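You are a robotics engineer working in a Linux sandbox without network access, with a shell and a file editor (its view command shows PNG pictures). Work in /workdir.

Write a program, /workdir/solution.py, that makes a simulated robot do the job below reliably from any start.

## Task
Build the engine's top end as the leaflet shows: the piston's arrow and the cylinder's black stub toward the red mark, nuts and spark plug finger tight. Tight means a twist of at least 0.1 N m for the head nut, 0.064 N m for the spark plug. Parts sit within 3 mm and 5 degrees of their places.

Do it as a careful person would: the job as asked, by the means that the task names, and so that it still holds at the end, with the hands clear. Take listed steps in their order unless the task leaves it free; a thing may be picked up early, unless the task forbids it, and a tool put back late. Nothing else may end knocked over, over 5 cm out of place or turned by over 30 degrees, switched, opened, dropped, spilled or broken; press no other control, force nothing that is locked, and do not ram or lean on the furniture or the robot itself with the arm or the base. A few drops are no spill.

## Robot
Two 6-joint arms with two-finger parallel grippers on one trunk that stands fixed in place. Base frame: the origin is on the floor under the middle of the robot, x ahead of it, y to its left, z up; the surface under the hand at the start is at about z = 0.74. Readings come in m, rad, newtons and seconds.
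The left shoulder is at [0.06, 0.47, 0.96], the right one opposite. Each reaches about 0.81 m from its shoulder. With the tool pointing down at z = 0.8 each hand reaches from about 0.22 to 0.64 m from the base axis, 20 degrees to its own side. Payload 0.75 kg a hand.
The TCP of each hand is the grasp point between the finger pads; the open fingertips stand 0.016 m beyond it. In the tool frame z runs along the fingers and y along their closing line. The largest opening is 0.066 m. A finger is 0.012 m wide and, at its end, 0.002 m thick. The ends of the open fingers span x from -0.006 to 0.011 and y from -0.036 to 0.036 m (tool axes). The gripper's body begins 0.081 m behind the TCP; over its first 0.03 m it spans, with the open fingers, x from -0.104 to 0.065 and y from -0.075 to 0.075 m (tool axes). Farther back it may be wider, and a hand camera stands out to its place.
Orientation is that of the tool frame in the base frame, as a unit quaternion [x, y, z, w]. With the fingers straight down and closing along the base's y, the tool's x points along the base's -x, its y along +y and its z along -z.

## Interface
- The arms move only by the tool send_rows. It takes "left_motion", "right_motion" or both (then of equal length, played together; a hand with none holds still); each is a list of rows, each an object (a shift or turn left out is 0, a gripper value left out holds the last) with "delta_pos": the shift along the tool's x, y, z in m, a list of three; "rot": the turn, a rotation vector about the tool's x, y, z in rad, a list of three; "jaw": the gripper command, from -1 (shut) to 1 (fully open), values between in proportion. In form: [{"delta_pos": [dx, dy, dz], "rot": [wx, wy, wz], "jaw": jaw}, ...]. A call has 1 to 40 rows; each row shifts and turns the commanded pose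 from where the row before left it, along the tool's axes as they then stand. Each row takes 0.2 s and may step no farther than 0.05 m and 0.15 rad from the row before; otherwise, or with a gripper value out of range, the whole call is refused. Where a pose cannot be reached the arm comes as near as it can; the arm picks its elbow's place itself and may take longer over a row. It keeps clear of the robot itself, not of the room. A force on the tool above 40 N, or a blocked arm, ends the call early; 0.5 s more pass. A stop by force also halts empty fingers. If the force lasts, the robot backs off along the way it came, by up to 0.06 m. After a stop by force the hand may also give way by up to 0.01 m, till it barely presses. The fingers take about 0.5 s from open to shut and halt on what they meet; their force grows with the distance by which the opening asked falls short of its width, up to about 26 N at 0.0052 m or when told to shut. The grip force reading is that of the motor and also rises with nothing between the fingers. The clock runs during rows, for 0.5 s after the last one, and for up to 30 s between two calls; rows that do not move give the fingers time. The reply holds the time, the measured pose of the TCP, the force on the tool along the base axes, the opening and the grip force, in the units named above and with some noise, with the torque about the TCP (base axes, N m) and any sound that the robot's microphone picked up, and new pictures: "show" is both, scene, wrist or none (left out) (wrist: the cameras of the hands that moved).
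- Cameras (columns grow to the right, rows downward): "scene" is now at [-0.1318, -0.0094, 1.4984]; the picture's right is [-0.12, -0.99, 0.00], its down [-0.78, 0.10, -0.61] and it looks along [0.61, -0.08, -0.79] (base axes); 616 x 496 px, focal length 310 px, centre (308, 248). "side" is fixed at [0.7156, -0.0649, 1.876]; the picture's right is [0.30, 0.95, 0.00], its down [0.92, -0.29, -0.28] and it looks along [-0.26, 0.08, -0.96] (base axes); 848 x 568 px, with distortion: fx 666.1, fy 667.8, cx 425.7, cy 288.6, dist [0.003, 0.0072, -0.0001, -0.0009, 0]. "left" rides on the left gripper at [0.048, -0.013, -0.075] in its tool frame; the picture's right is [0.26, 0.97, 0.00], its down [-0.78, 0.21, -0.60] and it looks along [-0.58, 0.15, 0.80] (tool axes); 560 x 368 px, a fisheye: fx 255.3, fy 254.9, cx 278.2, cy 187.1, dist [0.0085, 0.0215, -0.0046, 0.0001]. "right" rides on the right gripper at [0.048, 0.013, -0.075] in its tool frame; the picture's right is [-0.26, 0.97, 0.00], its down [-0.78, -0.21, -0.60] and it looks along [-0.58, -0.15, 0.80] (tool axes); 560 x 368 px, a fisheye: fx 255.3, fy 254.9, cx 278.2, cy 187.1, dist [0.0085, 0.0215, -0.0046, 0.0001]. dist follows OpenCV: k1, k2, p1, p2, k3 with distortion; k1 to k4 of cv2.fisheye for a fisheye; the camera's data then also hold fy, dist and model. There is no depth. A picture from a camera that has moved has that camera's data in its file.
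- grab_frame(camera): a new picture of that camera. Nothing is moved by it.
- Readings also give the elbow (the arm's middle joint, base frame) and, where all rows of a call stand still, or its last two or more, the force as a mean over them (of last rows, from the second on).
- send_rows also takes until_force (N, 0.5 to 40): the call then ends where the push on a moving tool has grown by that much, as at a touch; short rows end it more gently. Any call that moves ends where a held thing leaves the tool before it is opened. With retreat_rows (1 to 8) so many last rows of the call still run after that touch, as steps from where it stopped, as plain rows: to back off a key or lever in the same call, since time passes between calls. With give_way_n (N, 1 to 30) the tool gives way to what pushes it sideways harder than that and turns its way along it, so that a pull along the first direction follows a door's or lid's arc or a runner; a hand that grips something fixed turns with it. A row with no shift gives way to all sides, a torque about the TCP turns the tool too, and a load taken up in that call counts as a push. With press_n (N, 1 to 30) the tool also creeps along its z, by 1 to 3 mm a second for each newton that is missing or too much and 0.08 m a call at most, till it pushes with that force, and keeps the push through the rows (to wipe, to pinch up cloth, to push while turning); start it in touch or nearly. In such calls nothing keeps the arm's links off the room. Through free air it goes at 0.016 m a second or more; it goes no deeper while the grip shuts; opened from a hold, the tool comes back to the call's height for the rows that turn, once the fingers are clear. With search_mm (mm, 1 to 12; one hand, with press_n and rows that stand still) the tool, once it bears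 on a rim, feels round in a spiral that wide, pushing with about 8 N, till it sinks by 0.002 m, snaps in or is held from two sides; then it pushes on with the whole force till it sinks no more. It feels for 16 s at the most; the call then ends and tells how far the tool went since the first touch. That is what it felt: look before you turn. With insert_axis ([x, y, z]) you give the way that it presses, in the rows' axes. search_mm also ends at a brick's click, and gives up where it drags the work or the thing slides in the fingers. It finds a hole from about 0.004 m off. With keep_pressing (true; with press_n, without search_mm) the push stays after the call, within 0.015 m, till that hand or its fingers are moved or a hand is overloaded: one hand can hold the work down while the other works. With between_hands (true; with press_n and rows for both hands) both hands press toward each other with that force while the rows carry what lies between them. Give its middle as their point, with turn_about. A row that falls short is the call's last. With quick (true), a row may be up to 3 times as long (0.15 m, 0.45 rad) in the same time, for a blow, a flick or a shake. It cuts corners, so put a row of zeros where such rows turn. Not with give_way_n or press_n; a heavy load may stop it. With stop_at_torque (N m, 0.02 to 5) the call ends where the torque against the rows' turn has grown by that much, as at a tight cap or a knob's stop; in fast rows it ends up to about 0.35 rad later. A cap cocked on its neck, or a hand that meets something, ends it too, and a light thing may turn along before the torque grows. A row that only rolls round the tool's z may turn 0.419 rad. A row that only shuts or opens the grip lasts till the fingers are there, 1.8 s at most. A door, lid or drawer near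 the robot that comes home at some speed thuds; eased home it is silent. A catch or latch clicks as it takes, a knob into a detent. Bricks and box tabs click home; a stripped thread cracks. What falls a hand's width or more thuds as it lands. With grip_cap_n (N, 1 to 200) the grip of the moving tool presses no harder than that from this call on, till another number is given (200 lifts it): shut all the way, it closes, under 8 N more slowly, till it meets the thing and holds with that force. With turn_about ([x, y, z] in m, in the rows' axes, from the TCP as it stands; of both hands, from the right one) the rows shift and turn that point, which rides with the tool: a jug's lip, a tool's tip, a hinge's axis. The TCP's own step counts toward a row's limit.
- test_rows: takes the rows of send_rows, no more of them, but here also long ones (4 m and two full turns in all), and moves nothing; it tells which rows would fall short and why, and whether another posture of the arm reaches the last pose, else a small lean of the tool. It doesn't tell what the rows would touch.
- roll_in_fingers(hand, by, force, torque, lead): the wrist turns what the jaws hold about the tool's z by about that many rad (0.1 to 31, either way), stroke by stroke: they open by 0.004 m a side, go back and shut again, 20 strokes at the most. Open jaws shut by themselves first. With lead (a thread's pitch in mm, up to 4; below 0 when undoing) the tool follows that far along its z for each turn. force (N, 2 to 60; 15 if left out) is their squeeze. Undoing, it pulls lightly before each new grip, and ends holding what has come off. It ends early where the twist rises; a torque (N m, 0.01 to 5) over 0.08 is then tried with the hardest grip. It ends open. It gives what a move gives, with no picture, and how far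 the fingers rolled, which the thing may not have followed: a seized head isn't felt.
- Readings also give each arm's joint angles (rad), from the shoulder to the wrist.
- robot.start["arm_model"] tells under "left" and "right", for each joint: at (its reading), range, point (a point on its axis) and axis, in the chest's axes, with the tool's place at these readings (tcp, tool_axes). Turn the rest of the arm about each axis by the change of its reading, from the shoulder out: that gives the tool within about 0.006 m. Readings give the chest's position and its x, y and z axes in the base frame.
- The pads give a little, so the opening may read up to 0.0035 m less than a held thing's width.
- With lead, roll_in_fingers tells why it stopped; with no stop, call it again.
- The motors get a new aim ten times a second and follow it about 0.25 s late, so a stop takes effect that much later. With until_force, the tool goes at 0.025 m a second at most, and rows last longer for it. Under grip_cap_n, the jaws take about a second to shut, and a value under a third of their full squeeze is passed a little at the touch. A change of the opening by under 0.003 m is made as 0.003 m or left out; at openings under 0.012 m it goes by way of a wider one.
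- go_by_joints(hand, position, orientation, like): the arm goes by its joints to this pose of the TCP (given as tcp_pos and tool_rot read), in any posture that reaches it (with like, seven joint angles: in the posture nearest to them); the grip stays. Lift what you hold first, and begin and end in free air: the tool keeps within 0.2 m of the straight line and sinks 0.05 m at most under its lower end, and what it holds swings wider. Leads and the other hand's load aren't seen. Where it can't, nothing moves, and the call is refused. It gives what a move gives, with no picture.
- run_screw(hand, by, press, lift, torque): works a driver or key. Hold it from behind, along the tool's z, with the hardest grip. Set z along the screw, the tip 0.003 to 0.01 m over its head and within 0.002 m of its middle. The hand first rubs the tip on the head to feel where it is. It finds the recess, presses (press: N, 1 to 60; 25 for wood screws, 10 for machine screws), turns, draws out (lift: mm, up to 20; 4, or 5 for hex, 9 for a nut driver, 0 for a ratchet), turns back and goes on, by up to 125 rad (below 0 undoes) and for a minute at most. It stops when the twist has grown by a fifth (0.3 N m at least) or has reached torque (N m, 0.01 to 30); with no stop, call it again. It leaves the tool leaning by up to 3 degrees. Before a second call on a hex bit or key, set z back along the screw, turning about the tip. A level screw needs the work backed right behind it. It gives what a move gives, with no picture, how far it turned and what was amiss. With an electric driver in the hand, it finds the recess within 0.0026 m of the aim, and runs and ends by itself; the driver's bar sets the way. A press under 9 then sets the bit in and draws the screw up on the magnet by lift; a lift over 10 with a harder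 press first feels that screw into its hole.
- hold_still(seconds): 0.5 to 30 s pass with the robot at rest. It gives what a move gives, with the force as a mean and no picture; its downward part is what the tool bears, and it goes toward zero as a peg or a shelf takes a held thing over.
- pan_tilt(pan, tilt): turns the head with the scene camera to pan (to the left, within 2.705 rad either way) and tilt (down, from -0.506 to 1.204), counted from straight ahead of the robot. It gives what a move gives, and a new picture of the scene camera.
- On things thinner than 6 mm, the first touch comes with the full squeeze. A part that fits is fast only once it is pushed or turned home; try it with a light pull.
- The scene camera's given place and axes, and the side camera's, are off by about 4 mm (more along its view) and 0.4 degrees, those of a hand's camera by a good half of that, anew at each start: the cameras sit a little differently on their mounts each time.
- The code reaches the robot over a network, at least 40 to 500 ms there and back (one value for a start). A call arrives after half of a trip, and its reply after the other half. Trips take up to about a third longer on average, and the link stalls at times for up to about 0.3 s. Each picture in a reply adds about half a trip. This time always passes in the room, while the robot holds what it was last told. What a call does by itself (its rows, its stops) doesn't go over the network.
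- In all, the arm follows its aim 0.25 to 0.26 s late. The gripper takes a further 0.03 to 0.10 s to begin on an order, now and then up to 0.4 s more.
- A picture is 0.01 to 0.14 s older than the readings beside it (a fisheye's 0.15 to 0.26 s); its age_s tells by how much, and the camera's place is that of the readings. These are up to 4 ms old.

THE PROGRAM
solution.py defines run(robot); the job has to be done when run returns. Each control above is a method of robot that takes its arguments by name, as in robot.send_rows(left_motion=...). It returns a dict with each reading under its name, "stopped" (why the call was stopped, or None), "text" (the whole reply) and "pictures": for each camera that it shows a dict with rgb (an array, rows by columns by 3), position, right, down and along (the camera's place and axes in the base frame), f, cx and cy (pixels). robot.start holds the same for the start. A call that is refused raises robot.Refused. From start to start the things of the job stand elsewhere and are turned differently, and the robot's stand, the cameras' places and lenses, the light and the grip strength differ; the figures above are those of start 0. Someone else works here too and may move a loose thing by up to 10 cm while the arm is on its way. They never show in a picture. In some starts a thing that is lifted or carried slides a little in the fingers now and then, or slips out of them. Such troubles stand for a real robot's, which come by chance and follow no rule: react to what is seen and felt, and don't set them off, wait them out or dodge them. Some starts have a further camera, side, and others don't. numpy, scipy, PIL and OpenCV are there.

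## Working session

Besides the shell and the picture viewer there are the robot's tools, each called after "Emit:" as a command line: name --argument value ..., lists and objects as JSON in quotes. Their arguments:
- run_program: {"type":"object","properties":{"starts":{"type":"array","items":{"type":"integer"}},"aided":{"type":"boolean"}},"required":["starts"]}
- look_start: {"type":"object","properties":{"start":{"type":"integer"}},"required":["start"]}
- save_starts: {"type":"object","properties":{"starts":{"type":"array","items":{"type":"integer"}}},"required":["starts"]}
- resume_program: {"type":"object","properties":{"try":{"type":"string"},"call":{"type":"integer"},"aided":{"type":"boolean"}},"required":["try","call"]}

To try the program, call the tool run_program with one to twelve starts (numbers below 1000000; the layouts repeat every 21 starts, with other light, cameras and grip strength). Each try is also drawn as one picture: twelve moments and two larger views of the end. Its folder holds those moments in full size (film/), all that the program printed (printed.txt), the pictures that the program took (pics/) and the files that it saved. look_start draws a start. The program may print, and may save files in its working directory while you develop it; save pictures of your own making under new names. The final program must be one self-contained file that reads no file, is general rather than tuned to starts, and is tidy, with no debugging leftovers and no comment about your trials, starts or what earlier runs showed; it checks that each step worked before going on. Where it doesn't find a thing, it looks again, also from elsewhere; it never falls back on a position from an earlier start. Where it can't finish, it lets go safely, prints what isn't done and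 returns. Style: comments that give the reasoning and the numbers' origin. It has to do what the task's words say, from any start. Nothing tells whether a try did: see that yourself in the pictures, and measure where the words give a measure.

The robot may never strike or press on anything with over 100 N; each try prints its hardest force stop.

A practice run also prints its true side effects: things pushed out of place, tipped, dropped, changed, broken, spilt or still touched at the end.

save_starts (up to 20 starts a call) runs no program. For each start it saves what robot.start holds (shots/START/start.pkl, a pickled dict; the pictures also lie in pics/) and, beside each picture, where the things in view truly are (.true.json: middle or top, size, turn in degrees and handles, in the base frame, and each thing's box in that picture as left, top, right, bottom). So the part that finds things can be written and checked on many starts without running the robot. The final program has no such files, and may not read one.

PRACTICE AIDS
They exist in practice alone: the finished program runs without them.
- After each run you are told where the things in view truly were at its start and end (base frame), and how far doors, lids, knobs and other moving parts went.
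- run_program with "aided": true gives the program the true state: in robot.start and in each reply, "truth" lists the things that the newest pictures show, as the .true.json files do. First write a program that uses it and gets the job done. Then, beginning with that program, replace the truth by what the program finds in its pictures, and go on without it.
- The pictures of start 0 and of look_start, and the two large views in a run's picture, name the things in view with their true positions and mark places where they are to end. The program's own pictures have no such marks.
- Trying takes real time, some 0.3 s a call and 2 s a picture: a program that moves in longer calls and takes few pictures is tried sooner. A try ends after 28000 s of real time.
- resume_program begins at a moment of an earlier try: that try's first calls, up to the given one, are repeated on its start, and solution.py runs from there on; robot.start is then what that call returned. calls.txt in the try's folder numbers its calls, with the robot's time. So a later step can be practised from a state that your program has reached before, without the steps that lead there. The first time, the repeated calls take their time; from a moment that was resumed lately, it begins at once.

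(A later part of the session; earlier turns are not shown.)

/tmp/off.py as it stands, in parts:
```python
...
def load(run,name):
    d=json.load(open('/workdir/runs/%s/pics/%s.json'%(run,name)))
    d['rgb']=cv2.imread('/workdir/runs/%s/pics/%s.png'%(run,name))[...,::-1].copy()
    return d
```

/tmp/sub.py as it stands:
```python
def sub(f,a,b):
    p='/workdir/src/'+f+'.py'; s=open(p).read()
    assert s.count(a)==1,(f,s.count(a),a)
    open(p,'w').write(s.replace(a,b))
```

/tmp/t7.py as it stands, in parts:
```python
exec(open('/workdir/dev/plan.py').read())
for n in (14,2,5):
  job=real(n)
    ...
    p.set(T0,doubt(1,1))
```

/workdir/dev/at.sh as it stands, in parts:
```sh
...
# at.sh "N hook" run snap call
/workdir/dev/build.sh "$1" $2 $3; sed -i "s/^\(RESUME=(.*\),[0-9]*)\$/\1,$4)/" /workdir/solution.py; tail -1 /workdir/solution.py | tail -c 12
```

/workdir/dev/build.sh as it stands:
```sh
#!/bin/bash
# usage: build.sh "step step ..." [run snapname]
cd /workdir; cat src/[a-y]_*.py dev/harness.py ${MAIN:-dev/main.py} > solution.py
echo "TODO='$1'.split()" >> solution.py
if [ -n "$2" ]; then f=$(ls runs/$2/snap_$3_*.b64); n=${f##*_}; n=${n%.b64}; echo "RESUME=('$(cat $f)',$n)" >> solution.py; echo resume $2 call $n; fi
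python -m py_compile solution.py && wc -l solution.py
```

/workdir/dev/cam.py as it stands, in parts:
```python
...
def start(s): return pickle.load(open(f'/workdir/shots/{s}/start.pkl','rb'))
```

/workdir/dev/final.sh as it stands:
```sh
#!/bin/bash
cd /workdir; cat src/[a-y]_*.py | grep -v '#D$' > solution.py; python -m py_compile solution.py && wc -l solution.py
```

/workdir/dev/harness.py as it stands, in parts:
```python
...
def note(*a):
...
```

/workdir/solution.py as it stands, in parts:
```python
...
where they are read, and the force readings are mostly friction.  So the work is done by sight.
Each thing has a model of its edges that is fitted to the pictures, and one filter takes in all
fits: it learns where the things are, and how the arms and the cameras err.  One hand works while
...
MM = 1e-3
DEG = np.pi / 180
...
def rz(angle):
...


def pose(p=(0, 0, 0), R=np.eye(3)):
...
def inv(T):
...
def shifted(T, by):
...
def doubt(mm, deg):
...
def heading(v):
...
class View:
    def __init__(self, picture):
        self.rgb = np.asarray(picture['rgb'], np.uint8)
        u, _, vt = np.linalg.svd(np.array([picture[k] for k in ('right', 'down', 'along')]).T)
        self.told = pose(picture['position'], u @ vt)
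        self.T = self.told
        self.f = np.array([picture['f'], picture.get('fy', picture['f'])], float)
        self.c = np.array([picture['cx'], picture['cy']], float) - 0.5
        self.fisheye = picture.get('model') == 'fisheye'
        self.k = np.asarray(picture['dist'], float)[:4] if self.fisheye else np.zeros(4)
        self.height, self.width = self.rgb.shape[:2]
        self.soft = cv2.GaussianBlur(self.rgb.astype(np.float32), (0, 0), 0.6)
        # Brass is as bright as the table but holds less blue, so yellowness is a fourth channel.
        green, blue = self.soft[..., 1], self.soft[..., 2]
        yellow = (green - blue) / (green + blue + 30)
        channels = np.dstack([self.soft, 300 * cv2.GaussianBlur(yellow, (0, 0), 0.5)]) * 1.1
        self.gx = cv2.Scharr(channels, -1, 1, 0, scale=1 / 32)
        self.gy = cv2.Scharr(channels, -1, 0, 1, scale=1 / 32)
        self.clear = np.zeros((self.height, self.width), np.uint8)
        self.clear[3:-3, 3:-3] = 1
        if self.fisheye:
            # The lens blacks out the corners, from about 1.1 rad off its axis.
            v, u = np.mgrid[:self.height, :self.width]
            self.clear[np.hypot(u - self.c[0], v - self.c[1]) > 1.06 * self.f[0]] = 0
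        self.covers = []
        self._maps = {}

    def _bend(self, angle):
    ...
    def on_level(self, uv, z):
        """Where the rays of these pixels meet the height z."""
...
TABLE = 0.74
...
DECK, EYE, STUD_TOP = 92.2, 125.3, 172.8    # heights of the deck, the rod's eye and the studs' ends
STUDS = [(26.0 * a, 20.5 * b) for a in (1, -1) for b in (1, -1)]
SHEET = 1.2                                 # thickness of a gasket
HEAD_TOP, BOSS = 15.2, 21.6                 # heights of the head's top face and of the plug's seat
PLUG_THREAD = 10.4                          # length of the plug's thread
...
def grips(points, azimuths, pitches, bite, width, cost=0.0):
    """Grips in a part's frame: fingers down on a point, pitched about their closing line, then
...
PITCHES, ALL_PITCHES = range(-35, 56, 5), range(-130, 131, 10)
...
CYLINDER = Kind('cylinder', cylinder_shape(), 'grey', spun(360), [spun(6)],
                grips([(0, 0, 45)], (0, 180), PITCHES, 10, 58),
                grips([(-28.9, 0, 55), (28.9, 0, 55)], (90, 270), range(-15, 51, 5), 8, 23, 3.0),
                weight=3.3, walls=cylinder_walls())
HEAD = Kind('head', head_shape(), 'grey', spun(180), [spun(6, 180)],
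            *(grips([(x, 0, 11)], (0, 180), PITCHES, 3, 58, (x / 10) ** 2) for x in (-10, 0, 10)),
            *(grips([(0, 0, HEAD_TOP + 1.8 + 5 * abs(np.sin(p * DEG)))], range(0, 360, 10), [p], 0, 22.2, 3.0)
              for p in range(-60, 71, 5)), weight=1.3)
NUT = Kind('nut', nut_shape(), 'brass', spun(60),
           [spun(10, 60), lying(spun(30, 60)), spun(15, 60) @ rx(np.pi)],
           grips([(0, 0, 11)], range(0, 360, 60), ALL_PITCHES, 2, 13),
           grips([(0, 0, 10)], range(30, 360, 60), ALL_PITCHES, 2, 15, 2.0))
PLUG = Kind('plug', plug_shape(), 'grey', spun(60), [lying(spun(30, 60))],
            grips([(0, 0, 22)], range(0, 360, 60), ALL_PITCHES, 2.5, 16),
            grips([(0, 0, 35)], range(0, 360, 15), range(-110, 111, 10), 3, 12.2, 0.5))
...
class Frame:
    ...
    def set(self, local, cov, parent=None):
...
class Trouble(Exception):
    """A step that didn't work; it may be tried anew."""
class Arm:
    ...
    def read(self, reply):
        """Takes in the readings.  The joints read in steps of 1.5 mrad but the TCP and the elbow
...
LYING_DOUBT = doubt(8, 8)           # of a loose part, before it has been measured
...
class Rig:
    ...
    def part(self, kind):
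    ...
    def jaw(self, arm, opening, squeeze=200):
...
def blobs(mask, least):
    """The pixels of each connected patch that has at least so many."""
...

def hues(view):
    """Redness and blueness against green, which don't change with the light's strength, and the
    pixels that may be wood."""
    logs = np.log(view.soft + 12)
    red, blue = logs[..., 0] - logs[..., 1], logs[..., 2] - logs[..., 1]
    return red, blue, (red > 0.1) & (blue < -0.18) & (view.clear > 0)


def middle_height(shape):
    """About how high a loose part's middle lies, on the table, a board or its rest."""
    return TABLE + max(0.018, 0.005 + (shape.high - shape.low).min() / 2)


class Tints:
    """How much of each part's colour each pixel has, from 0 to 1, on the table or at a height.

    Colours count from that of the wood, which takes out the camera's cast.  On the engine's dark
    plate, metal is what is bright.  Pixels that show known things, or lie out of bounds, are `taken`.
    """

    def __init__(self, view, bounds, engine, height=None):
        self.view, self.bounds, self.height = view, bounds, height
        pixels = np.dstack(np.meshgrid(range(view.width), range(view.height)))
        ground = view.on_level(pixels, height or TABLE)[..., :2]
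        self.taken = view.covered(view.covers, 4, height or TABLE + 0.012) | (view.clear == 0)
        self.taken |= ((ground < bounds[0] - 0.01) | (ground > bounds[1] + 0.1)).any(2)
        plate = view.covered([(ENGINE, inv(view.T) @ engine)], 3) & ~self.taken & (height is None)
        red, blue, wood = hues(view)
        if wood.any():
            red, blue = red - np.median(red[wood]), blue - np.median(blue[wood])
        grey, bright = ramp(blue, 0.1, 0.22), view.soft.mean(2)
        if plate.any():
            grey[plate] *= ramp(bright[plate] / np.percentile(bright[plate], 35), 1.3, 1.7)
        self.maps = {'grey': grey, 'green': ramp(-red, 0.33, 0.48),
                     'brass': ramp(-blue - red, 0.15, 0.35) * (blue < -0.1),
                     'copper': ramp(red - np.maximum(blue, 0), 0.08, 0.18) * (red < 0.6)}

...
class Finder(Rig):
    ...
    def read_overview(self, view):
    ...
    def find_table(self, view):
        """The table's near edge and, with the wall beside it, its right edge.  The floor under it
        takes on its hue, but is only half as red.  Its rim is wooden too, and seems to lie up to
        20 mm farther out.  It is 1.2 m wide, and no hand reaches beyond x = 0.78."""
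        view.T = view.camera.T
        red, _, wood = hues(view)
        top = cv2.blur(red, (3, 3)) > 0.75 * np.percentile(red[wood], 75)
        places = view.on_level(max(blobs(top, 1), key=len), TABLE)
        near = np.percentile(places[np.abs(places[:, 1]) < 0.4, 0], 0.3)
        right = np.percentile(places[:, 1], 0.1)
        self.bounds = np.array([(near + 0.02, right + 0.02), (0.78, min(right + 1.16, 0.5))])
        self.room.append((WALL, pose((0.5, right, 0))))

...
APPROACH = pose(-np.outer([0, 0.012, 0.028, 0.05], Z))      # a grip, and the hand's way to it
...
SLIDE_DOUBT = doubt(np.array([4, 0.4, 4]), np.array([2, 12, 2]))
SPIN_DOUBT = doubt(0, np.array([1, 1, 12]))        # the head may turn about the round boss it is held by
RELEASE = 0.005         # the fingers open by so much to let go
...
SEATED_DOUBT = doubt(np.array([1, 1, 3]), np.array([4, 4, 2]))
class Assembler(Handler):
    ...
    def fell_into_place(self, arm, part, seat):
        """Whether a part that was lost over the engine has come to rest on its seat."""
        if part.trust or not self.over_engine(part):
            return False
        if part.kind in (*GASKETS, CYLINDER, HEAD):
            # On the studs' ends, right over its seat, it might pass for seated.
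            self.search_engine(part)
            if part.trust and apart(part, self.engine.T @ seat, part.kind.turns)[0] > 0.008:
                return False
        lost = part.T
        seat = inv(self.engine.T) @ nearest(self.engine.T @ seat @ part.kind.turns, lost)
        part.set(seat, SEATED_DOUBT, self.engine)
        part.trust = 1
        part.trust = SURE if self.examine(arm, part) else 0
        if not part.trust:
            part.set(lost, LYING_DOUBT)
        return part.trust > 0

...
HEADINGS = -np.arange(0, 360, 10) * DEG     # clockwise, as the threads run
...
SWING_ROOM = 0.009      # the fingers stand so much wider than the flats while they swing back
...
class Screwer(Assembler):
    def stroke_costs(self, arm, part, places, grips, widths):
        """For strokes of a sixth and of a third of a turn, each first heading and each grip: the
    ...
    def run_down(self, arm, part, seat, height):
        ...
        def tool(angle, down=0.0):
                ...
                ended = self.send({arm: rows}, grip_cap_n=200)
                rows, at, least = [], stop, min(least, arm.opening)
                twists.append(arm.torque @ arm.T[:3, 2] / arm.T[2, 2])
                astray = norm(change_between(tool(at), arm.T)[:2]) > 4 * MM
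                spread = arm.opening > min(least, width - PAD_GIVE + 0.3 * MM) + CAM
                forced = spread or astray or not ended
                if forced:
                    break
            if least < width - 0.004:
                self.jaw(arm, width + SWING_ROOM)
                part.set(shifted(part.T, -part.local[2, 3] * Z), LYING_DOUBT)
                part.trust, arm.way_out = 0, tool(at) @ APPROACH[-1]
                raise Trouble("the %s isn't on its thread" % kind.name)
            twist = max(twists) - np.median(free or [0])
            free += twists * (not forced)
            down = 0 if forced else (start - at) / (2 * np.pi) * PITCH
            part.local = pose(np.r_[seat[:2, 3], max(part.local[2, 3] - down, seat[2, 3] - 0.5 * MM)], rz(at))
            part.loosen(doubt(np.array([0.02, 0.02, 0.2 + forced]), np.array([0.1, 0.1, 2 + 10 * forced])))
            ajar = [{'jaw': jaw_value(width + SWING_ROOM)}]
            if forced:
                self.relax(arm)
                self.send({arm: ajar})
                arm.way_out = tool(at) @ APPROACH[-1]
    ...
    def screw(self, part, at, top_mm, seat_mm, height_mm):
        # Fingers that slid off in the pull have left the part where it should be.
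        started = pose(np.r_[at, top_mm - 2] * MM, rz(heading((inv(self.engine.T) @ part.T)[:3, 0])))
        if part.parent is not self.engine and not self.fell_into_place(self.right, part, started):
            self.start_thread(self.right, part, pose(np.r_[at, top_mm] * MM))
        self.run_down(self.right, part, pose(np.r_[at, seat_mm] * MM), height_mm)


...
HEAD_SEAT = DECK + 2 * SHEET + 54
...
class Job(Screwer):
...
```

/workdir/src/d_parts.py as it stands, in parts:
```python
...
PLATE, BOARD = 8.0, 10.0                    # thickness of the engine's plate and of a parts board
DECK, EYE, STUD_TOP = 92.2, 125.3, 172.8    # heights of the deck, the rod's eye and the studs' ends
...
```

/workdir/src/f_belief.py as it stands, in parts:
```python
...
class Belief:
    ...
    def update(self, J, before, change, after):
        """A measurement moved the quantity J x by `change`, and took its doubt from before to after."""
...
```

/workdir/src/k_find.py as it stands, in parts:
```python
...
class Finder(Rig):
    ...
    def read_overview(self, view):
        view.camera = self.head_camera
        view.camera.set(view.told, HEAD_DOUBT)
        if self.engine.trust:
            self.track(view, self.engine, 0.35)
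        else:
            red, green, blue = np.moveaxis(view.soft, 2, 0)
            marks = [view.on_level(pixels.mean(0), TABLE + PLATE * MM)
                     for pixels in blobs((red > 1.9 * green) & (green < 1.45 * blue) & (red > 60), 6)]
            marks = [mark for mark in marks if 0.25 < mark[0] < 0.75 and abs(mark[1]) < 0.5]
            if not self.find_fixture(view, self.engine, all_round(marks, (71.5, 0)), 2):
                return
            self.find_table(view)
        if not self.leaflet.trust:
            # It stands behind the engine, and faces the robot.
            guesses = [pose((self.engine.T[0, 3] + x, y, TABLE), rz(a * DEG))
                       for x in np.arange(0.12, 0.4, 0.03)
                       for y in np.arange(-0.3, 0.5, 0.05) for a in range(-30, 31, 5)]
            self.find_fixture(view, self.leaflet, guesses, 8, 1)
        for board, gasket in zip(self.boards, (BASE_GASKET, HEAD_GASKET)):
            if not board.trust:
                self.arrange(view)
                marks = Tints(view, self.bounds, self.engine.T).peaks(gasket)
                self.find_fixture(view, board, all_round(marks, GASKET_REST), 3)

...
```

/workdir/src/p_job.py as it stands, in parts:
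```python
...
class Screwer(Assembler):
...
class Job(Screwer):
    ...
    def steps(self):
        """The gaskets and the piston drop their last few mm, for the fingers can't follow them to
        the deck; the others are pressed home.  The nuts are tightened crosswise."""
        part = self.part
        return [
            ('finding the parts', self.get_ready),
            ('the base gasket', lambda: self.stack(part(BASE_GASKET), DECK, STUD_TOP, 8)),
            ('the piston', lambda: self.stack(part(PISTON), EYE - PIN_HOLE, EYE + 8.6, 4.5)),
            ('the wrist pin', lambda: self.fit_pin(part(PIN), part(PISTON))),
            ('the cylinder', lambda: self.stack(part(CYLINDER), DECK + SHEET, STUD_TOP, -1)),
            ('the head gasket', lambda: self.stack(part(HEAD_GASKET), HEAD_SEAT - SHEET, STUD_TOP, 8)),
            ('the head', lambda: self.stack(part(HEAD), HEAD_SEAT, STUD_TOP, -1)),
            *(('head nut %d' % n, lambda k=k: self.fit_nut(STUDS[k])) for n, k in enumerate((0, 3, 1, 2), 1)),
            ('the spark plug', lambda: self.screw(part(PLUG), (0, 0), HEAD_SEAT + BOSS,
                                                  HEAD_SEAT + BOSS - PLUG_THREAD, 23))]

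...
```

```bash
cd /workdir && cp solution.py /tmp/old_v2.py && python - <<'E'
exec(open('/tmp/sub.py').read())
sub('j_spot','''def hues(view):
    """Redness and blueness against green, which don't change with the light's strength, and the
    pixels that may be wood."""
    logs = np.log(view.soft + 12)
    red, blue = logs[..., 0] - logs[..., 1], logs[..., 2] - logs[..., 1]
    return red, blue, (red > 0.1) & (blue < -0.18) & (view.clear > 0)
''','''def hues(view):
    """Redness and blueness against green, which don't change with the light's strength, counted
    from those of the wood, which takes out the camera's cast; and the pixels that may be wood.

    Fingers or walls make a fifth of any picture grey at least, and wood is 0.5 warmer than grey.
    """
    logs = np.log(view.soft + 12)
    red, blue = logs[..., 0] - logs[..., 1], logs[..., 2] - logs[..., 1]
    warmth = red - blue - np.percentile((red - blue)[view.lit], 20)
    wood = view.lit & (warmth >= min(0.25, warmth[view.lit].max()))
    return red - np.median(red[wood]), blue - np.median(blue[wood]), wood
''')
sub('j_spot','''    Colours count from that of the wood, which takes out the camera's cast.  On the engine's dark
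    plate, metal is what is bright.  Pixels that show known things, or lie out of bounds, are `taken`.
''','''    On the engine's dark plate, metal is what is bright.  Pixels that show known things, or lie out
    of bounds, are `taken`.
''')
sub('j_spot','''        red, blue, wood = hues(view)
        if wood.any():
            red, blue = red - np.median(red[wood]), blue - np.median(blue[wood])
''','''        red, blue, _ = hues(view)
''')
sub('c_view','''        self.covers = []
        self._maps = {}
''','''        self.lit, self.covers = self.clear > 0, []
        self._maps = {}
''')
sub('k_find','''        takes on its hue, but is only half as red.  Its rim is wooden too, and seems to lie up to
        20 mm farther out.  It is 1.2 m wide, and no hand reaches beyond x = 0.78."""''','''        takes on its hue, but is less red by 0.14.  Its rim is wooden too, and seems to lie up to
        20 mm farther out.  It is 1.2 m wide, and no hand reaches beyond x = 0.78."""''')
sub('k_find','''> 0.75 * np.percentile(red[wood], 75)''','''> np.percentile(red[wood], 75) - 0.07''')
sub('p_job','''            if least < width - 0.004:
                self.jaw(arm, width + SWING_ROOM)
                part.set(shifted(part.T, -part.local[2, 3] * Z), LYING_DOUBT)
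                part.trust, arm.way_out = 0, tool(at) @ APPROACH[-1]
                raise Trouble("the %s isn't on its thread" % kind.name)
''','''            if least < width - 0.004:
                # It may be gone, or they may have slid off it; the next try begins with a look.
                self.jaw(arm, width + SWING_ROOM)
                part.trust, arm.way_out = 0, tool(at) @ APPROACH[-1]
                part.set(part.T, LYING_DOUBT)
                raise Trouble("the fingers miss the %s's flats" % kind.name)
''')
sub('p_job','''        # Fingers that slid off in the pull have left the part where it should be.
        started = pose(np.r_[at, top_mm - 2] * MM, rz(heading((inv(self.engine.T) @ part.T)[:3, 0])))
''','''        # Fingers that slid off, in the pull or in a stroke, have left the part on its thread.
        last = inv(self.engine.T) @ part.T
        started = pose(np.r_[at, np.clip(last[2, 3] / MM, seat_mm, top_mm - 2)] * MM, rz(heading(last[:3, 0])))
''')
sub('p_job','''        part.set(seat, SEATED_DOUBT, self.engine)
        part.trust = 1
''','''        part.set(seat, SEATED_DOUBT + SPIN_DOUBT * (part.kind in (NUT, PLUG)), self.engine)
        part.trust = 1
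''')
sub('m_handle','''SPIN_DOUBT = doubt(0, np.array([1, 1, 12]))        # the head may turn about the round boss it is held by''','''SPIN_DOUBT = doubt(0, np.array([1, 1, 12]))     # of a part on a thread, or held by a round boss''')
E
grep -n "hues(" src/*.py; dev/final.sh; awk 'length>110' solution.py
cat > /tmp/t4.py <<'E'
import pickle,glob,sys,numpy as np,copy
def mod(p):
    g={}; exec(open(p).read(),g); return g
old,new=mod('/tmp/old_v2.py'),mod('/workdir/solution.py')
class R: pass
def one(g,st,gain):
    r=R(); r.start=st; job=g['Job'](r); pic=dict(st['pictures']['scene']); pic['rgb']=np.clip(np.asarray(pic['rgb'])*np.array(gain),0,255).astype(np.uint8)
    try: job.read_overview(g['View'](pic))
    except Exception as e: return 'EXC '+repr(e)[:30]
    return ''.join(str(int(t.trust)) for t in job.fixtures)+(' %5.3f %5.3f'%tuple(job.bounds[0]) if job.bounds is not None else '      none  ')
ds=sorted(glob.glob('/workdir/shots/*/start.pkl'),key=lambda p:int(p.split('/')[-2]))
from multiprocessing import Pool
def f(d):
    st=pickle.load(open(d,'rb'))
    return d.split('/')[-2].ljust(5)+' | '.join([one(old,st,(1,1,1))]+[one(new,st,k) for k in ((1,1,1),(0.78,1,1.2),(1.25,1,0.82))])
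with Pool(4) as p: print('\n'.join(p.map(f,ds[::2][:24])))
E
nproc; time OMP_NUM_THREADS=1 python /tmp/t4.py
```

```text
src/j_spot.py:24:def hues(view):
src/j_spot.py:56:        red, blue, _ = hues(view)
src/k_find.py:108:        red, _, wood = hues(view)
2746 solution.py
        started = pose(np.r_[at, np.clip(last[2, 3] / MM, seat_mm, top_mm - 2)] * MM, rz(heading(last[:3, 0])))
2
0    2222 0.261 -0.612 | 2222 0.260 -0.612 | 2222 0.259 -0.613 | 2222 0.262 -0.611
2    2222 0.355 -0.621 | 2222 0.355 -0.622 | 2222 0.352 -0.625 | 2222 0.357 -0.621
4    2222 0.306 -0.662 | 2222 0.306 -0.663 | 2222 0.304 -0.666 | 2222 0.306 -0.662
6    2222 0.258 -0.613 | 2222 0.257 -0.613 | 2222 0.253 -0.614 | 2222 0.259 -0.613
8    2222 0.257 -0.713 | 2222 0.256 -0.713 | 2222 0.252 -0.716 | 2222 0.258 -0.711
10   2222 0.258 -0.728 | 2222 0.258 -0.729 | 2222 0.256 -0.730 | 2222 0.260 -0.726
12   2222 0.258 -0.711 | 2222 0.257 -0.711 | 2222 0.256 -0.713 | 2222 0.258 -0.710
14   2222 0.259 -0.671 | 2222 0.258 -0.671 | 2222 0.256 -0.672 | 2222 0.259 -0.670
16   2222 0.256 -0.715 | 2222 0.256 -0.715 | 2222 0.254 -0.716 | 2222 0.257 -0.714
18   2222 0.263 -0.622 | 2222 0.262 -0.623 | 2222 0.259 -0.624 | 2222 0.264 -0.623
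20   2022 0.312 -0.659 | 2022 0.310 -0.660 | 2022 0.308 -0.661 | 2022 0.311 -0.660
22   2222 0.261 -0.628 | 2222 0.260 -0.628 | 2222 0.258 -0.628 | 2222 0.261 -0.627
24   2222 0.306 -0.672 | 2222 0.307 -0.672 | 2222 0.303 -0.674 | 2222 0.309 -0.672
26   2222 0.262 -0.615 | 2222 0.262 -0.615 | 2222 0.261 -0.617 | 2222 0.264 -0.614
28   2222 0.264 -0.615 | 2222 0.262 -0.616 | 2222 0.261 -0.618 | 2222 0.264 -0.616
30   2222 0.257 -0.612 | 2222 0.256 -0.613 | 2222 0.253 -0.615 | 2222 0.258 -0.613
32   2222 0.259 -0.611 | 2222 0.256 -0.613 | 0000      none   | 2222 0.258 -0.612
34   2222 0.259 -0.623 | 2222 0.259 -0.622 | 2222 0.256 -0.623 | 2222 0.260 -0.622
36   2222 0.258 -0.659 | 2222 0.258 -0.658 | 2222 0.256 -0.661 | 2222 0.260 -0.658
38   2222 0.351 -0.627 | 2222 0.353 -0.627 | 2222 0.351 -0.628 | 2222 0.356 -0.626
real	4m18.518s
user	8m20.313s
sys	0m1.407s
```

```bash
cd /workdir && cat > /tmp/t5.py <<'E'
import pickle,glob
exec(open('/workdir/solution.py').read())
for d in sorted(glob.glob('/workdir/shots/*/start.pkl'),key=lambda p:int(p.split('/')[-2])):
    st=pickle.load(open(d,'rb')); line=d.split('/')[-2].ljust(4)
    for gain in ((1,1,1),(0.78,1,1.2),(1.25,1,0.82)):
        pic=dict(st['pictures']['scene']); pic['rgb']=np.clip(np.asarray(pic['rgb'])*np.array(gain),0,255).astype(np.uint8); v=View(pic)
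        R,G,B=np.moveaxis(v.soft,2,0); red,blue,wood=hues(v)
        def mk(mask):
            bl=blobs(mask,6); m=[(v.on_level(p.mean(0),TABLE+0.008),p) for p in bl]
            return [(a,p) for a,p in m if 0.25<a[0]<0.75 and abs(a[1])<0.5]
        if gain==(1,1,1):
            o=mk((R>1.9*G)&(G<1.45*B)&(R>60)); line+=' old '+' '.join('%d(%.2f %.2f %d)'%(len(p),np.median(red[p[:,1],p[:,0]]),np.median(blue[p[:,1],p[:,0]]),np.median(R[p[:,1],p[:,0]])) for a,p in o)
        n=mk((red>0.3)&(blue>0.05)&(R>45)); line+=' | '+' '.join('%d'%len(p) for a,p in n)
    print(line)
E
python /tmp/t5.py
```

```text
0    old 57(0.52 0.32 168) | 57 | 57 | 56
1    old 33(0.43 0.32 134) | 30 | 30 | 30
2    old 32(0.51 0.29 138) | 35 | 37 | 35
3    old 52(0.55 0.30 189) | 56 | 57 | 56
4    old 22(0.57 0.29 203) | 31 | 32 | 32
5    old 39(0.57 0.30 197) | 44 | 45 | 44
6    old 59(0.52 0.31 147) | 59 | 59 | 59
7    old 34(0.52 0.31 141) | 40 | 41 | 38
8    old 32(0.55 0.29 137) | 36 | 36 | 36
9    old 46(0.52 0.32 156) | 46 | 46 | 46
10   old 60(0.53 0.30 132) | 59 | 60 | 59
11   old 56(0.53 0.33 158) | 56 | 57 | 55
12   old 54(0.55 0.31 174) | 56 | 56 | 55
13   old 6(0.38 0.30 91) 48(0.53 0.32 143) | 50 | 50 | 50
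14   old 51(0.52 0.31 134) | 52 | 52 | 52
15   old 38(0.50 0.30 161) | 40 | 41 | 40
16   old 35(0.48 0.31 110) | 33 | 35 | 32
17   old 42(0.50 0.31 124) | 42 | 42 | 42
18   old 30(0.50 0.32 137) | 31 | 32 | 30
19   old 50(0.55 0.31 119) | 50 | 50 | 50
20   old 44(0.57 0.29 129) | 49 | 49 | 49
21   old 47(0.52 0.31 132) | 47 | 47 | 46
22   old 6(0.42 0.31 158) 38(0.54 0.31 222) | 7 43 | 7 44 | 7 43
23   old 31(0.48 0.29 141) | 29 | 29 | 30
24   old 6(0.30 0.29 84) 47(0.49 0.31 124) | 44 | 45 | 44
25   old 42(0.56 0.30 178) | 47 | 48 | 47
26   old 37(0.49 0.31 119) | 36 | 36 | 36
27   old 39(0.53 0.32 200) | 40 | 40 | 40
28   old 40(0.56 0.30 155) | 46 | 46 | 45
29   old 7(0.30 0.30 92) 46(0.55 0.31 147) | 46 | 6 46 | 46
30   old 28(0.52 0.31 148) | 35 | 36 | 36
31   old 41(0.49 0.30 129) | 36 | 36 | 36
32   old 23(0.56 0.31 181) | 34 | 34 | 34
33   old 47(0.54 0.31 135) | 50 | 50 | 50
34   old 46(0.52 0.30 144) | 46 | 46 | 46
35   old 30(0.50 0.31 131) | 33 | 35 | 33
36   old 33(0.48 0.31 167) | 30 | 32 | 31
37   old 44(0.53 0.30 122) | 48 | 49 | 47
38   old 58(0.51 0.32 161) | 52 | 52 | 52
39   old 36(0.50 0.31 118) | 36 | 36 | 36
```

```bash
cd /workdir && python - <<'E'
exec(open('/tmp/sub.py').read())
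sub('k_find','''            red, green, blue = np.moveaxis(view.soft, 2, 0)
            marks = [view.on_level(pixels.mean(0), TABLE + PLATE * MM)
                     for pixels in blobs((red > 1.9 * green) & (green < 1.45 * blue) & (red > 60), 6)]
''','''            # The red mark is redder than the wood by 0.5, and bluer by 0.3.
            red, blue, _ = hues(view)
            marks = [view.on_level(pixels.mean(0), TABLE + PLATE * MM)
                     for pixels in blobs((red > 0.3) & (blue > 0.05) & (view.soft[..., 0] > 45), 6)]
''')
sub('p_job','''        started = pose(np.r_[at, np.clip(last[2, 3] / MM, seat_mm, top_mm - 2)] * MM, rz(heading(last[:3, 0])))
''','''        reached = np.clip(last[2, 3] / MM, seat_mm, top_mm - 2)
        started = pose(np.r_[at, reached] * MM, rz(heading(last[:3, 0])))
''')
E
dev/final.sh; python - <<'E'
import json,glob
print(json.dumps(json.load(open(glob.glob('/workdir/shots/0/pics/*scene.true.json')[0])))[:900])
E
```

```text
2748 solution.py
{"time_s": 0.0, "things": [{"name": "piston", "centre": [0.623, 0.086, 0.757], "size": [0.036, 0.036, 0.034], "yaw": 2.0, "tilt": 0, "foot_top_z": [0.74, 0.774], "box": [243, 204, 255, 217]}, {"name": "wrist pin", "centre": [0.37, 0.187, 0.766], "size": [0.01, 0.01, 0.032], "yaw": -89.0, "tilt": 90, "foot_top_z": [0.761, 0.771], "box": [211, 269, 216, 280]}, {"name": "green base gasket", "centre": [0.365, 0.307, 0.763], "size": [0.08, 0.058, 0.002], "yaw": -89.0, "tilt": 0, "foot_top_z": [0.762, 0.763], "box": [153, 271, 185, 292]}, {"name": "finned cylinder", "centre": [0.565, 0.273, 0.772], "size": [0.09, 0.058, 0.054], "yaw": -53.0, "tilt": 7, "foot_top_z": [0.739, 0.805], "box": [169, 210, 205, 242]}, {"name": "copper head gasket", "centre": [0.481, -0.289, 0.763], "size": [0.08, 0.058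, 0.002], "yaw": -67.0, "tilt": 0, "foot_top_z": [0.762, 0.763], "box": [355, 220, 385, 241]}, {"nam
```

```bash
cd /workdir && cat > /tmp/t6.py <<'E'
import pickle,glob,json
exec(open('/workdir/solution.py').read())
class R: pass
r=R(); r.start=pickle.load(open('/workdir/shots/0/start.pkl','rb')); job=Job(r)
for s in range(0,21):
    th=json.load(open(glob.glob('/workdir/shots/%d/pics/*scene.true.json'%s)[0]))['things']
    e=[t for t in th if 'crank' in t['name'] or 'engine' in t['name']]
    if not e: print([t['name'] for t in th]); continue
    e=e[0]; job.engine.set(pose((*e['centre'][:2],TABLE),rz(-np.pi/2)),doubt(1,1)); job.engine.trust=2
    nuts=[p for p in job.parts if p.kind is NUT]
    for p,T in [(job.part(CYLINDER),(0,0,DECK+SHEET)),(job.part(HEAD),(0,0,HEAD_SEAT))]+[(n,(*st,HEAD_SEAT+HEAD_TOP)) for n,st in zip(nuts,STUDS)]:
        p.set(pose(np.array(T)*MM),doubt(1,1),job.engine); p.trust=2
    line='%d %s '%(s,e['centre'][:2])
    for h in (23,21.5,20.5):
        options=np.array([g[0] for g in grips([(0,0,h)],[0],PITCHES,2,0)])
        ends=[pose((0,0,(HEAD_SEAT+BOSS-2)*MM)),pose((0,0,(HEAD_SEAT+BOSS-PLUG_THREAD)*MM))]
        c=job.stroke_costs(job.right,job.part(PLUG),ends,options,np.full(len(options),0.016)); i=np.unravel_index(c.argmin(),c.shape)
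        line+='| %.2f long %d head %4d pitch %d '%(c.min(),i[0],HEADINGS[i[1]]/DEG,PITCHES[i[2]])
    print(line)
E
time python /tmp/t6.py
```

```text
['piston', 'wrist pin', 'green base gasket', 'finned cylinder', 'copper head gasket', 'cylinder head', 'head nut', 'head nut', 'head nut', 'head nut', 'spark plug', 'piston parts board', 'head parts board']
['piston', 'wrist pin', 'green base gasket', 'finned cylinder', 'copper head gasket', 'cylinder head', 'head nut', 'head nut', 'head nut', 'head nut', 'spark plug', 'piston parts board', 'head parts board']
['piston', 'wrist pin', 'green base gasket', 'finned cylinder', 'copper head gasket', 'cylinder head', 'head nut', 'head nut', 'head nut', 'head nut', 'spark plug', 'piston parts board']
['piston', 'wrist pin', 'green base gasket', 'finned cylinder', 'copper head gasket', 'cylinder head', 'head nut', 'head nut', 'head nut', 'head nut', 'spark plug', 'piston parts board', 'head parts board']
['piston', 'wrist pin', 'green base gasket', 'finned cylinder', 'copper head gasket', 'cylinder head', 'head nut', 'head nut', 'head nut', 'head nut', 'spark plug', 'piston parts board', 'head parts board']
['piston', 'wrist pin', 'green base gasket', 'finned cylinder', 'copper head gasket', 'cylinder head', 'head nut', 'head nut', 'head nut', 'head nut', 'spark plug', 'piston parts board', 'head parts board']
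['piston', 'wrist pin', 'green base gasket', 'finned cylinder', 'copper head gasket', 'cylinder head', 'head nut', 'head nut', 'head nut', 'head nut', 'spark plug', 'piston parts board', 'head parts board']
['piston', 'wrist pin', 'green base gasket', 'finned cylinder', 'copper head gasket', 'cylinder head', 'head nut', 'head nut', 'head nut', 'head nut', 'spark plug', 'piston parts board', 'head parts board']
['piston', 'wrist pin', 'green base gasket', 'finned cylinder', 'copper head gasket', 'cylinder head', 'head nut', 'head nut', 'head nut', 'spark plug', 'head parts board', 'folded blue t-shirt', 'folded blue t-shirt', 'piston parts board']
['piston', 'wrist pin', 'green base gasket', 'finned cylinder', 'copper head gasket', 'cylinder head', 'head nut', 'head nut', 'head nut', 'head nut', 'spark plug', 'head parts board', 'piston parts board']
['piston', 'wrist pin', 'green base gasket', 'finned cylinder', 'copper head gasket', 'cylinder head', 'head nut', 'head nut', 'head nut', 'head nut', 'spark plug', 'piston parts board', 'head parts board']
['piston', 'wrist pin', 'green base gasket', 'finned cylinder', 'copper head gasket', 'cylinder head', 'head nut', 'head nut', 'head nut', 'head nut', 'spark plug', 'head parts board', 'piston parts board']
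['piston', 'wrist pin', 'green base gasket', 'finned cylinder', 'copper head gasket', 'cylinder head', 'head nut', 'head nut', 'head nut', 'head nut', 'spark plug', 'head parts board', 'folded blue t-shirt', 'folded blue t-shirt', 'piston parts board']
['piston', 'wrist pin', 'green base gasket', 'finned cylinder', 'copper head gasket', 'cylinder head', 'head nut', 'head nut', 'head nut', 'head nut', 'spark plug', 'head parts board', 'piston parts board']
['piston', 'wrist pin', 'green base gasket', 'finned cylinder', 'copper head gasket', 'cylinder head', 'head nut', 'head nut', 'head nut', 'head nut', 'spark plug', 'piston parts board', 'head parts board']
['piston', 'wrist pin', 'green base gasket', 'finned cylinder', 'copper head gasket', 'cylinder head', 'head nut', 'head nut', 'head nut', 'head nut', 'spark plug', 'head parts board', 'folded blue t-shirt', 'folded blue t-shirt']
['piston', 'wrist pin', 'green base gasket', 'finned cylinder', 'copper head gasket', 'cylinder head', 'head nut', 'head nut', 'head nut', 'head nut', 'spark plug', 'head parts board', 'piston parts board']
['piston', 'wrist pin', 'green base gasket', 'finned cylinder', 'copper head gasket', 'cylinder head', 'head nut', 'head nut', 'head nut', 'head nut', 'spark plug', 'piston parts board', 'head parts board']
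['piston', 'wrist pin', 'green base gasket', 'finned cylinder', 'copper head gasket', 'cylinder head', 'head nut', 'head nut', 'head nut', 'head nut', 'spark plug', 'piston parts board', 'head parts board']
['piston', 'wrist pin', 'green base gasket', 'finned cylinder', 'copper head gasket', 'cylinder head', 'head nut', 'head nut', 'head nut', 'head nut', 'spark plug', 'piston parts board']
['piston', 'wrist pin', 'green base gasket', 'finned cylinder', 'copper head gasket', 'cylinder head', 'head nut', 'head nut', 'head nut', 'head nut', 'spark plug', 'head parts board', 'piston parts board']
real	0m0.704s
user	0m0.820s
sys	0m0.080s
```

```bash
cd /workdir && python - <<'E'
import re
s=open('/tmp/t6.py').read()
a=s.index("for s in range(0,21):"); b=s.index("    nuts=")
s=s[:a]+'''for s,xy in enumerate([(x,y) for x in (0.43,0.47,0.51) for y in (-0.15,-0.08,-0.02,0.03)]):
    e=dict(centre=xy); job.engine.set(pose((*xy,TABLE),rz(-np.pi/2)),doubt(1,1)); job.engine.trust=2
'''+s[b:]
open('/tmp/t6.py','w').write(s)
E
grep -h "^.*fixture" runs/02[6-8]_*/log* runs/02[6-8]_*/*.txt 2>/dev/null | head -5; time python /tmp/t6.py
```

```text
   3    4 fixture 60 0.766 152 [ 0.565 -0.046  0.74 ] -89.97 2
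   3    4 fixture 2080 0.822 120 [0.79 0.15 0.74] -14.99 2
   3    4 fixture 60 0.8434 74 [0.535 0.207 0.74 ] -85.45 2
   3    4 fixture 60 0.8469 67 [ 0.629 -0.29   0.74 ] -91.42 2
   3    5 fixture 60 0.7766 183 [ 0.457 -0.044  0.74 ] -89.8 2
0 (0.43, -0.15) | 0.00 long 1 head -150 pitch 5 | 0.01 long 1 head  -90 pitch 0 | 0.05 long 1 head  -90 pitch 0 
1 (0.43, -0.08) | 0.03 long 1 head -160 pitch 25 | 0.08 long 1 head -160 pitch 20 | 0.11 long 1 head -160 pitch 20 
2 (0.43, -0.02) | 0.28 long 1 head -160 pitch 40 | 0.30 long 1 head -160 pitch 40 | 0.30 long 1 head -160 pitch 40 
3 (0.43, 0.03) | 1.63 long 1 head -160 pitch 45 | 1.60 long 1 head -160 pitch 45 | 1.69 long 1 head -160 pitch 45 
4 (0.47, -0.15) | 0.01 long 1 head -170 pitch 15 | 0.05 long 1 head -170 pitch 15 | 0.07 long 1 head -160 pitch 15 
5 (0.47, -0.08) | 0.18 long 1 head -170 pitch 35 | 0.19 long 1 head -170 pitch 35 | 0.21 long 1 head -170 pitch 35 
6 (0.47, -0.02) | 0.78 long 1 head -160 pitch 45 | 0.77 long 1 head -160 pitch 45 | 0.87 long 1 head -160 pitch 45 
7 (0.47, 0.03) | 1.79 long 0 head -190 pitch 40 | 1.80 long 0 head -190 pitch 40 | 1.85 long 0 head -190 pitch 40 
8 (0.51, -0.15) | 0.09 long 1 head -180 pitch 35 | 0.14 long 1 head -170 pitch 30 | 0.15 long 1 head -170 pitch 30 
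9 (0.51, -0.08) | 0.44 long 1 head -170 pitch 40 | 0.45 long 1 head -170 pitch 40 | 0.50 long 1 head -170 pitch 40 
10 (0.51, -0.02) | 1.74 long 0 head -190 pitch 40 | 1.73 long 0 head -190 pitch 40 | 1.81 long 0 head -190 pitch 40 
11 (0.51, 0.03) | 2.00 long 0 head -190 pitch 50 | 2.03 long 0 head -190 pitch 50 | 2.18 long 0 head -190 pitch 50 
real	0m1.857s
user	0m1.987s
sys	0m0.072s
```

```bash
cd /workdir && python - <<'E'
s=open('/tmp/t6.py').read()
a=s.index("    line=")
s=s[:a]+'''    line='%s '%(e['centre'],)
    for n,st in zip(nuts,STUDS):
      line+=' |'
      for h in (13,12,11):
        options=np.array([g[0] for g in grips([(0,0,h)],[0],PITCHES,2,0)])
        ends=[pose(np.r_[st,STUD_TOP-2]*MM),pose(np.r_[st,HEAD_SEAT+HEAD_TOP]*MM)]
        c=job.stroke_costs(job.right,n,ends,options,np.full(len(options),0.013)); i=np.unravel_index(c.argmin(),c.shape)
        line+=' %.2f/%d/%d'%(c.min(),i[0],PITCHES[i[2]])
    print(line)
'''
open('/tmp/t7.py','w').write(s)
E
python /tmp/t7.py; sed -n 88,96p src/d_parts.py
```

```text
(0.43, -0.15)  | 0.18/1/0 0.30/1/0 0.46/1/0 | 0.18/1/0 0.30/1/0 0.46/1/0 | 0.29/1/10 0.43/1/10 0.58/1/5 | 0.18/1/0 0.30/1/0 0.46/1/0
(0.43, -0.08)  | 0.34/1/15 0.49/1/15 0.64/1/10 | 0.22/1/5 0.33/1/0 0.48/1/0 | 0.53/1/35 0.67/1/30 1.01/1/20 | 0.36/1/15 0.51/1/15 0.69/1/15
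(0.43, -0.02)  | 0.58/1/35 0.71/1/35 1.10/1/25 | 0.38/1/20 0.54/1/20 0.74/1/15 | 1.11/1/45 1.19/1/45 1.78/1/40 | 0.67/1/40 0.88/1/35 1.50/1/25
(0.43, 0.03)  | 1.08/1/45 1.17/1/45 1.77/1/35 | 0.65/1/40 0.86/1/35 1.46/1/25 | 2.20/0/45 2.50/0/40 3.30/0/45 | 2.04/0/40 2.12/0/40 2.27/0/35
(0.47, -0.15)  | 0.30/1/10 0.44/1/10 0.59/1/5 | 0.18/1/0 0.30/1/0 0.46/1/0 | 0.47/1/25 0.59/1/25 0.79/1/20 | 0.27/1/10 0.41/1/10 0.56/1/5
(0.47, -0.08)  | 0.52/1/30 0.70/1/30 0.96/1/25 | 0.31/1/15 0.46/1/10 0.63/1/10 | 0.78/1/40 0.97/1/40 1.48/1/30 | 0.50/1/30 0.68/1/30 1.00/1/20
(0.47, -0.02)  | 1.01/1/40 1.13/1/40 1.56/1/35 | 0.53/1/30 0.71/1/35 1.09/1/25 | 2.09/0/40 2.32/0/40 2.80/0/40 | 1.12/1/45 1.42/1/45 2.06/0/35
(0.47, 0.03)  | 2.09/0/40 2.31/0/40 2.80/0/40 | 1.08/1/45 1.39/1/45 2.06/0/35 | 2.46/0/50 2.72/0/50 3.44/0/50 | 2.09/0/45 2.17/0/45 2.34/0/45
(0.51, -0.15)  | 0.45/1/25 0.62/1/25 0.87/1/20 | 0.27/1/10 0.41/1/5 0.53/1/15 | 0.76/1/40 0.82/1/40 1.33/1/30 | 0.39/1/20 0.56/1/20 0.78/1/15
(0.51, -0.08)  | 0.90/1/40 1.15/1/40 1.60/1/35 | 0.47/1/30 0.61/1/25 0.86/1/20 | 1.67/1/45 1.81/1/45 2.16/1/45 | 0.74/1/40 0.96/1/40 1.66/1/30
(0.51, -0.02)  | 2.06/0/40 2.24/0/35 2.56/0/40 | 0.81/1/40 1.02/1/40 1.80/1/30 | 2.27/0/45 2.58/0/45 3.38/0/45 | 2.06/0/45 2.10/0/45 2.21/0/45
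(0.51, 0.03)  | 2.26/0/45 2.56/0/45 3.23/0/45 | 2.06/0/40 2.10/0/45 2.21/0/45 | 3.53/0/50 3.95/0/50 4.86/0/50 | 2.34/0/50 2.41/0/50 2.45/0/50
            s.prism(box(25.5, 1.1, at=(x, y)), HEAD_TOP, BOSS, edges='tso')
    return s.done()


def nut_shape():
    s = Shape().prism(ring(16.6, 32), 0, 1, edges='bso').mark(ring(7.8, 24), 0, UNDER)
    s.prism(ring(16.6, 32), 1, 3.2, edges='', taper=0.78).prism(hexagon(12.8), 2.9, 15.4)
    return s.prism(hexagon(12.8), 15.4, 16, edges='', taper=0.87).mark(hexagon(7.5), 16).done()
```

```bash
cd /workdir && python - <<'E'
exec(open('/tmp/sub.py').read())
sub('p_job',"HEAD_SEAT + BOSS - PLUG_THREAD, 23))]","HEAD_SEAT + BOSS - PLUG_THREAD, 21))]")
E
cat >> dev/main.py <<'E'

def miss(job):
    run_down,swing_rows=Screwer.run_down,Screwer.swing_rows; st=dict(part=None,n=0,done=[])
    def r(s,arm,part,seat,height):
        st.update(part=part,n=0)
        try: return run_down(s,arm,part,seat,height)
        finally: st['part']=None
    def w(s,arm,tools,pace):
        p=st['part']
        if p is not None and pace==0.4 and p not in st['done']:
            st['n']+=1
            if st['n']==(2,7,4,99,6)[len(st['done'])%5] or (len(st['done'])==3 and p.kind is PLUG and st['n']==6):
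                st['done'].append(p); p.local=shifted(p.local,(0.0075 if p.kind is PLUG else 0.006)*Z); note('PROVOKED MISS',p.kind.name); print('provoked miss',p.kind.name)
        return swing_rows(s,arm,tools,pace)
    Screwer.run_down,Screwer.swing_rows=r,w
E
dev/build.sh "12 miss"
```

```text
2974 solution.py
```

Emit:
run_program --starts '[1016,1021,1018]' --aided true

```text
start 1016: the program ran to its end; ended at 2953 s after 996 calls; force stops 0; side effects: none; picture: runs/036_start1016/film.png
truly, at the start (base frame, m): piston middle [0.474, -0.058, 0.765], turned 83.0 degrees; wrist pin middle [0.366, 0.098, 0.766], turned -93.0 degrees; green base gasket middle [0.37, 0.218, 0.763], turned -93.0 degrees; finned cylinder middle [0.546, 0.032, 0.773], turned -69.0 degrees; copper head gasket middle [0.393, -0.34, 0.763], turned -90.0 degrees; cylinder head middle [0.399, -0.143, 0.759], turned 92.0 degrees; head nut middle [0.509, -0.204, 0.756], turned 40.0 degrees; head nut middle [0.275, -0.33, 0.748], turned -8.0 degrees; head nut middle [0.541, -0.459, 0.758], turned -133.0 degrees; head nut middle [0.304, -0.456, 0.748], turned -99.0 degrees; spark plug middle [0.584, -0.415, 0.748], turned 68.0 degrees; piston parts board middle [0.422, 0.155, 0.752], turned -93.0 degrees; head parts board middle [0.448, -0.4, 0.753], turned -90.0 degrees
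truly, at the end (base frame, m): piston middle [0.463, -0.145, 0.866], turned -90.0 degrees; wrist pin middle [0.465, -0.145, 0.865], turned -90.0 degrees; green base gasket middle [0.463, -0.145, 0.833], turned 89.0 degrees; finned cylinder middle [0.463, -0.15, 0.86], turned -91.0 degrees; copper head gasket middle [0.463, -0.145, 0.888], turned -90.0 degrees; cylinder head middle [0.463, -0.145, 0.9], turned 89.0 degrees; head nut middle [0.442, -0.119, 0.912], turned -31.0 degrees; head nut middle [0.442, -0.171, 0.912], turned 135.0 degrees; head nut middle [0.483, -0.171, 0.912], turned -80.0 degrees; head nut middle [0.483, -0.119, 0.912], turned -133.0 degrees; spark plug middle [0.463, -0.145, 0.93], turned -56.0 degrees; head parts board middle [0.448, -0.4, 0.753], turned -90.0 degrees; piston parts board middle [0.422, 0.156, 0.752], turned -93.0 degrees; folded blue t-shirt middle [0.48, 0.704, 0.769], turned -89.0 degrees; folded blue t-shirt middle [0.488, 0.695, 0.749], turned -91.0 degrees
trouble: the head has slipped out
provoked miss nut
trouble: the fingers miss the nut's flats
provoked miss nut
trouble: the fingers miss the nut's flats
provoked miss nut
trouble: the fingers miss the nut's flats
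provoked miss plug
 996 2953 END cpu 190.8

start 1021: the program ran to its end; ended at 3191 s after 1055 calls; force stops 2, the hardest at 40 N; side effects: none; picture: runs/036_start1021/film.png
truly, at the start (base frame, m): piston middle [0.537, 0.071, 0.757], turned 78.0 degrees; wrist pin middle [0.405, 0.183, 0.766], turned -95.0 degrees; green base gasket middle [0.412, 0.303, 0.763], turned -95.0 degrees; finned cylinder middle [0.318, 0.032, 0.767], turned 98.0 degrees; copper head gasket middle [0.468, -0.221, 0.763], turned -80.0 degrees; cylinder head middle [0.31, -0.155, 0.751], turned 102.0 degrees; head nut middle [0.369, -0.267, 0.748], turned -37.0 degrees; head nut middle [0.374, -0.166, 0.748], turned 30.0 degrees; head nut middle [0.465, -0.419, 0.748], turned 0.0 degrees; head nut middle [0.287, -0.466, 0.748], turned 121.0 degrees; spark plug middle [0.592, -0.402, 0.748], turned -66.0 degrees; piston parts board middle [0.462, 0.238, 0.752], turned -95.0 degrees
truly, at the end (base frame, m): piston middle [0.463, -0.045, 0.866], turned -90.0 degrees; wrist pin middle [0.465, -0.045, 0.865], turned -89.0 degrees; green base gasket middle [0.464, -0.044, 0.833], turned 90.0 degrees; finned cylinder middle [0.463, -0.05, 0.86], turned -90.0 degrees; copper head gasket middle [0.464, -0.045, 0.888], turned -90.0 degrees; cylinder head middle [0.463, -0.045, 0.9], turned -90.0 degrees; head nut middle [0.442, -0.019, 0.912], turned -61.0 degrees; head nut middle [0.483, -0.071, 0.912], turned -180.0 degrees; head nut middle [0.483, -0.019, 0.912], turned 45.0 degrees; head nut middle [0.442, -0.071, 0.912], turned 114.0 degrees; spark plug middle [0.463, -0.045, 0.93], turned 179.0 degrees; piston parts board middle [0.462, 0.239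, 0.752], turned -95.0 degrees; head parts board middle [0.532, -0.27, 0.753], turned -80.0 degrees
trouble: the head is 1.0 mm and 5 degrees off its seat
provoked miss nut
trouble: the fingers miss the nut's flats
provoked miss nut
trouble: the fingers miss the nut's flats
provoked miss nut
trouble: the fingers miss the nut's flats
trouble: the nut can't be turned as it is held
provoked miss plug
trouble: the fingers miss the plug's flats
1055 3190 END cpu 174.3

start 1018: the program ran to its end; ended at 2880 s after 956 calls; force stops 0; side effects: none; picture: runs/036_start1018/film.png
truly, at the start (base frame, m): piston middle [0.626, -0.064, 0.757], turned 34.0 degrees; wrist pin middle [0.369, 0.094, 0.766], turned -112.0 degrees; green base gasket middle [0.411, 0.206, 0.763], turned -112.0 degrees; finned cylinder middle [0.575, 0.105, 0.772], turned -25.0 degrees; copper head gasket middle [0.393, -0.34, 0.763], turned -90.0 degrees; cylinder head middle [0.469, -0.557, 0.751], turned 4.0 degrees; head nut middle [0.571, -0.419, 0.748], turned -88.0 degrees; head nut middle [0.363, -0.238, 0.748], turned 100.0 degrees; head nut middle [0.295, -0.362, 0.748], turned 50.0 degrees; head nut middle [0.295, -0.46, 0.748], turned -69.0 degrees; spark plug middle [0.487, -0.26, 0.748], turned -174.0 degrees; head parts board middle [0.448, -0.4, 0.753], turned -90.0 degrees; piston parts board middle [0.44, 0.13, 0.752], turned -112.0 degrees
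truly, at the end (base frame, m): piston middle [0.463, -0.145, 0.866], turned -90.0 degrees; wrist pin middle [0.465, -0.145, 0.865], turned 90.0 degrees; green base gasket middle [0.463, -0.145, 0.833], turned -90.0 degrees; finned cylinder middle [0.463, -0.151, 0.86], turned -90.0 degrees; copper head gasket middle [0.464, -0.145, 0.888], turned -90.0 degrees; cylinder head middle [0.462, -0.145, 0.9], turned -90.0 degrees; head nut middle [0.483, -0.119, 0.912], turned -34.0 degrees; head nut middle [0.483, -0.171, 0.912], turned 162.0 degrees; head nut middle [0.442, -0.119, 0.912], turned -130.0 degrees; head nut middle [0.442, -0.171, 0.912], turned 75.0 degrees; spark plug middle [0.462, -0.145, 0.93], turned -150.0 degrees; head parts board middle [0.448, -0.4, 0.753], turned -90.0 degrees; folded blue t-shirt middle [0.48, 0.704, 0.769], turned -89.0 degrees; folded blue t-shirt middle [0.488, 0.695, 0.749], turned -91.0 degrees; piston parts board middle [0.44, 0.13, 0.752], turned -112.0 degrees
provoked miss nut
trouble: the fingers miss the nut's flats
provoked miss nut
trouble: the fingers miss the nut's flats
provoked miss nut
trouble: the fingers miss the nut's flats
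provoked miss plug
 956 2880 END cpu 166.8
```

```bash
cd /workdir; ls runs/036_start1021 | head -30; f=$(ls runs/036_start1021/log*); awk '/===== the head$/,/===== head nut 1/' $f | cut -c1-230 | grep -v "^.\{9\}  \(track\|hold\)" | head -90
```

```text
calls.txt
dev.pkl
film
film.png
notes.txt
pics
printed.txt
snap_s10_809.b64
snap_s11_959.b64
snap_s12_1053.b64
snap_s1_41.b64
snap_s2_101.b64
snap_s3_167.b64
snap_s4_223.b64
snap_s5_303.b64
snap_s6_340.b64
snap_s7_418.b64
snap_s8_542.b64
snap_s9_674.b64
solution.pyls: cannot access 'runs/036_start1021/log*': No such file or directory
```

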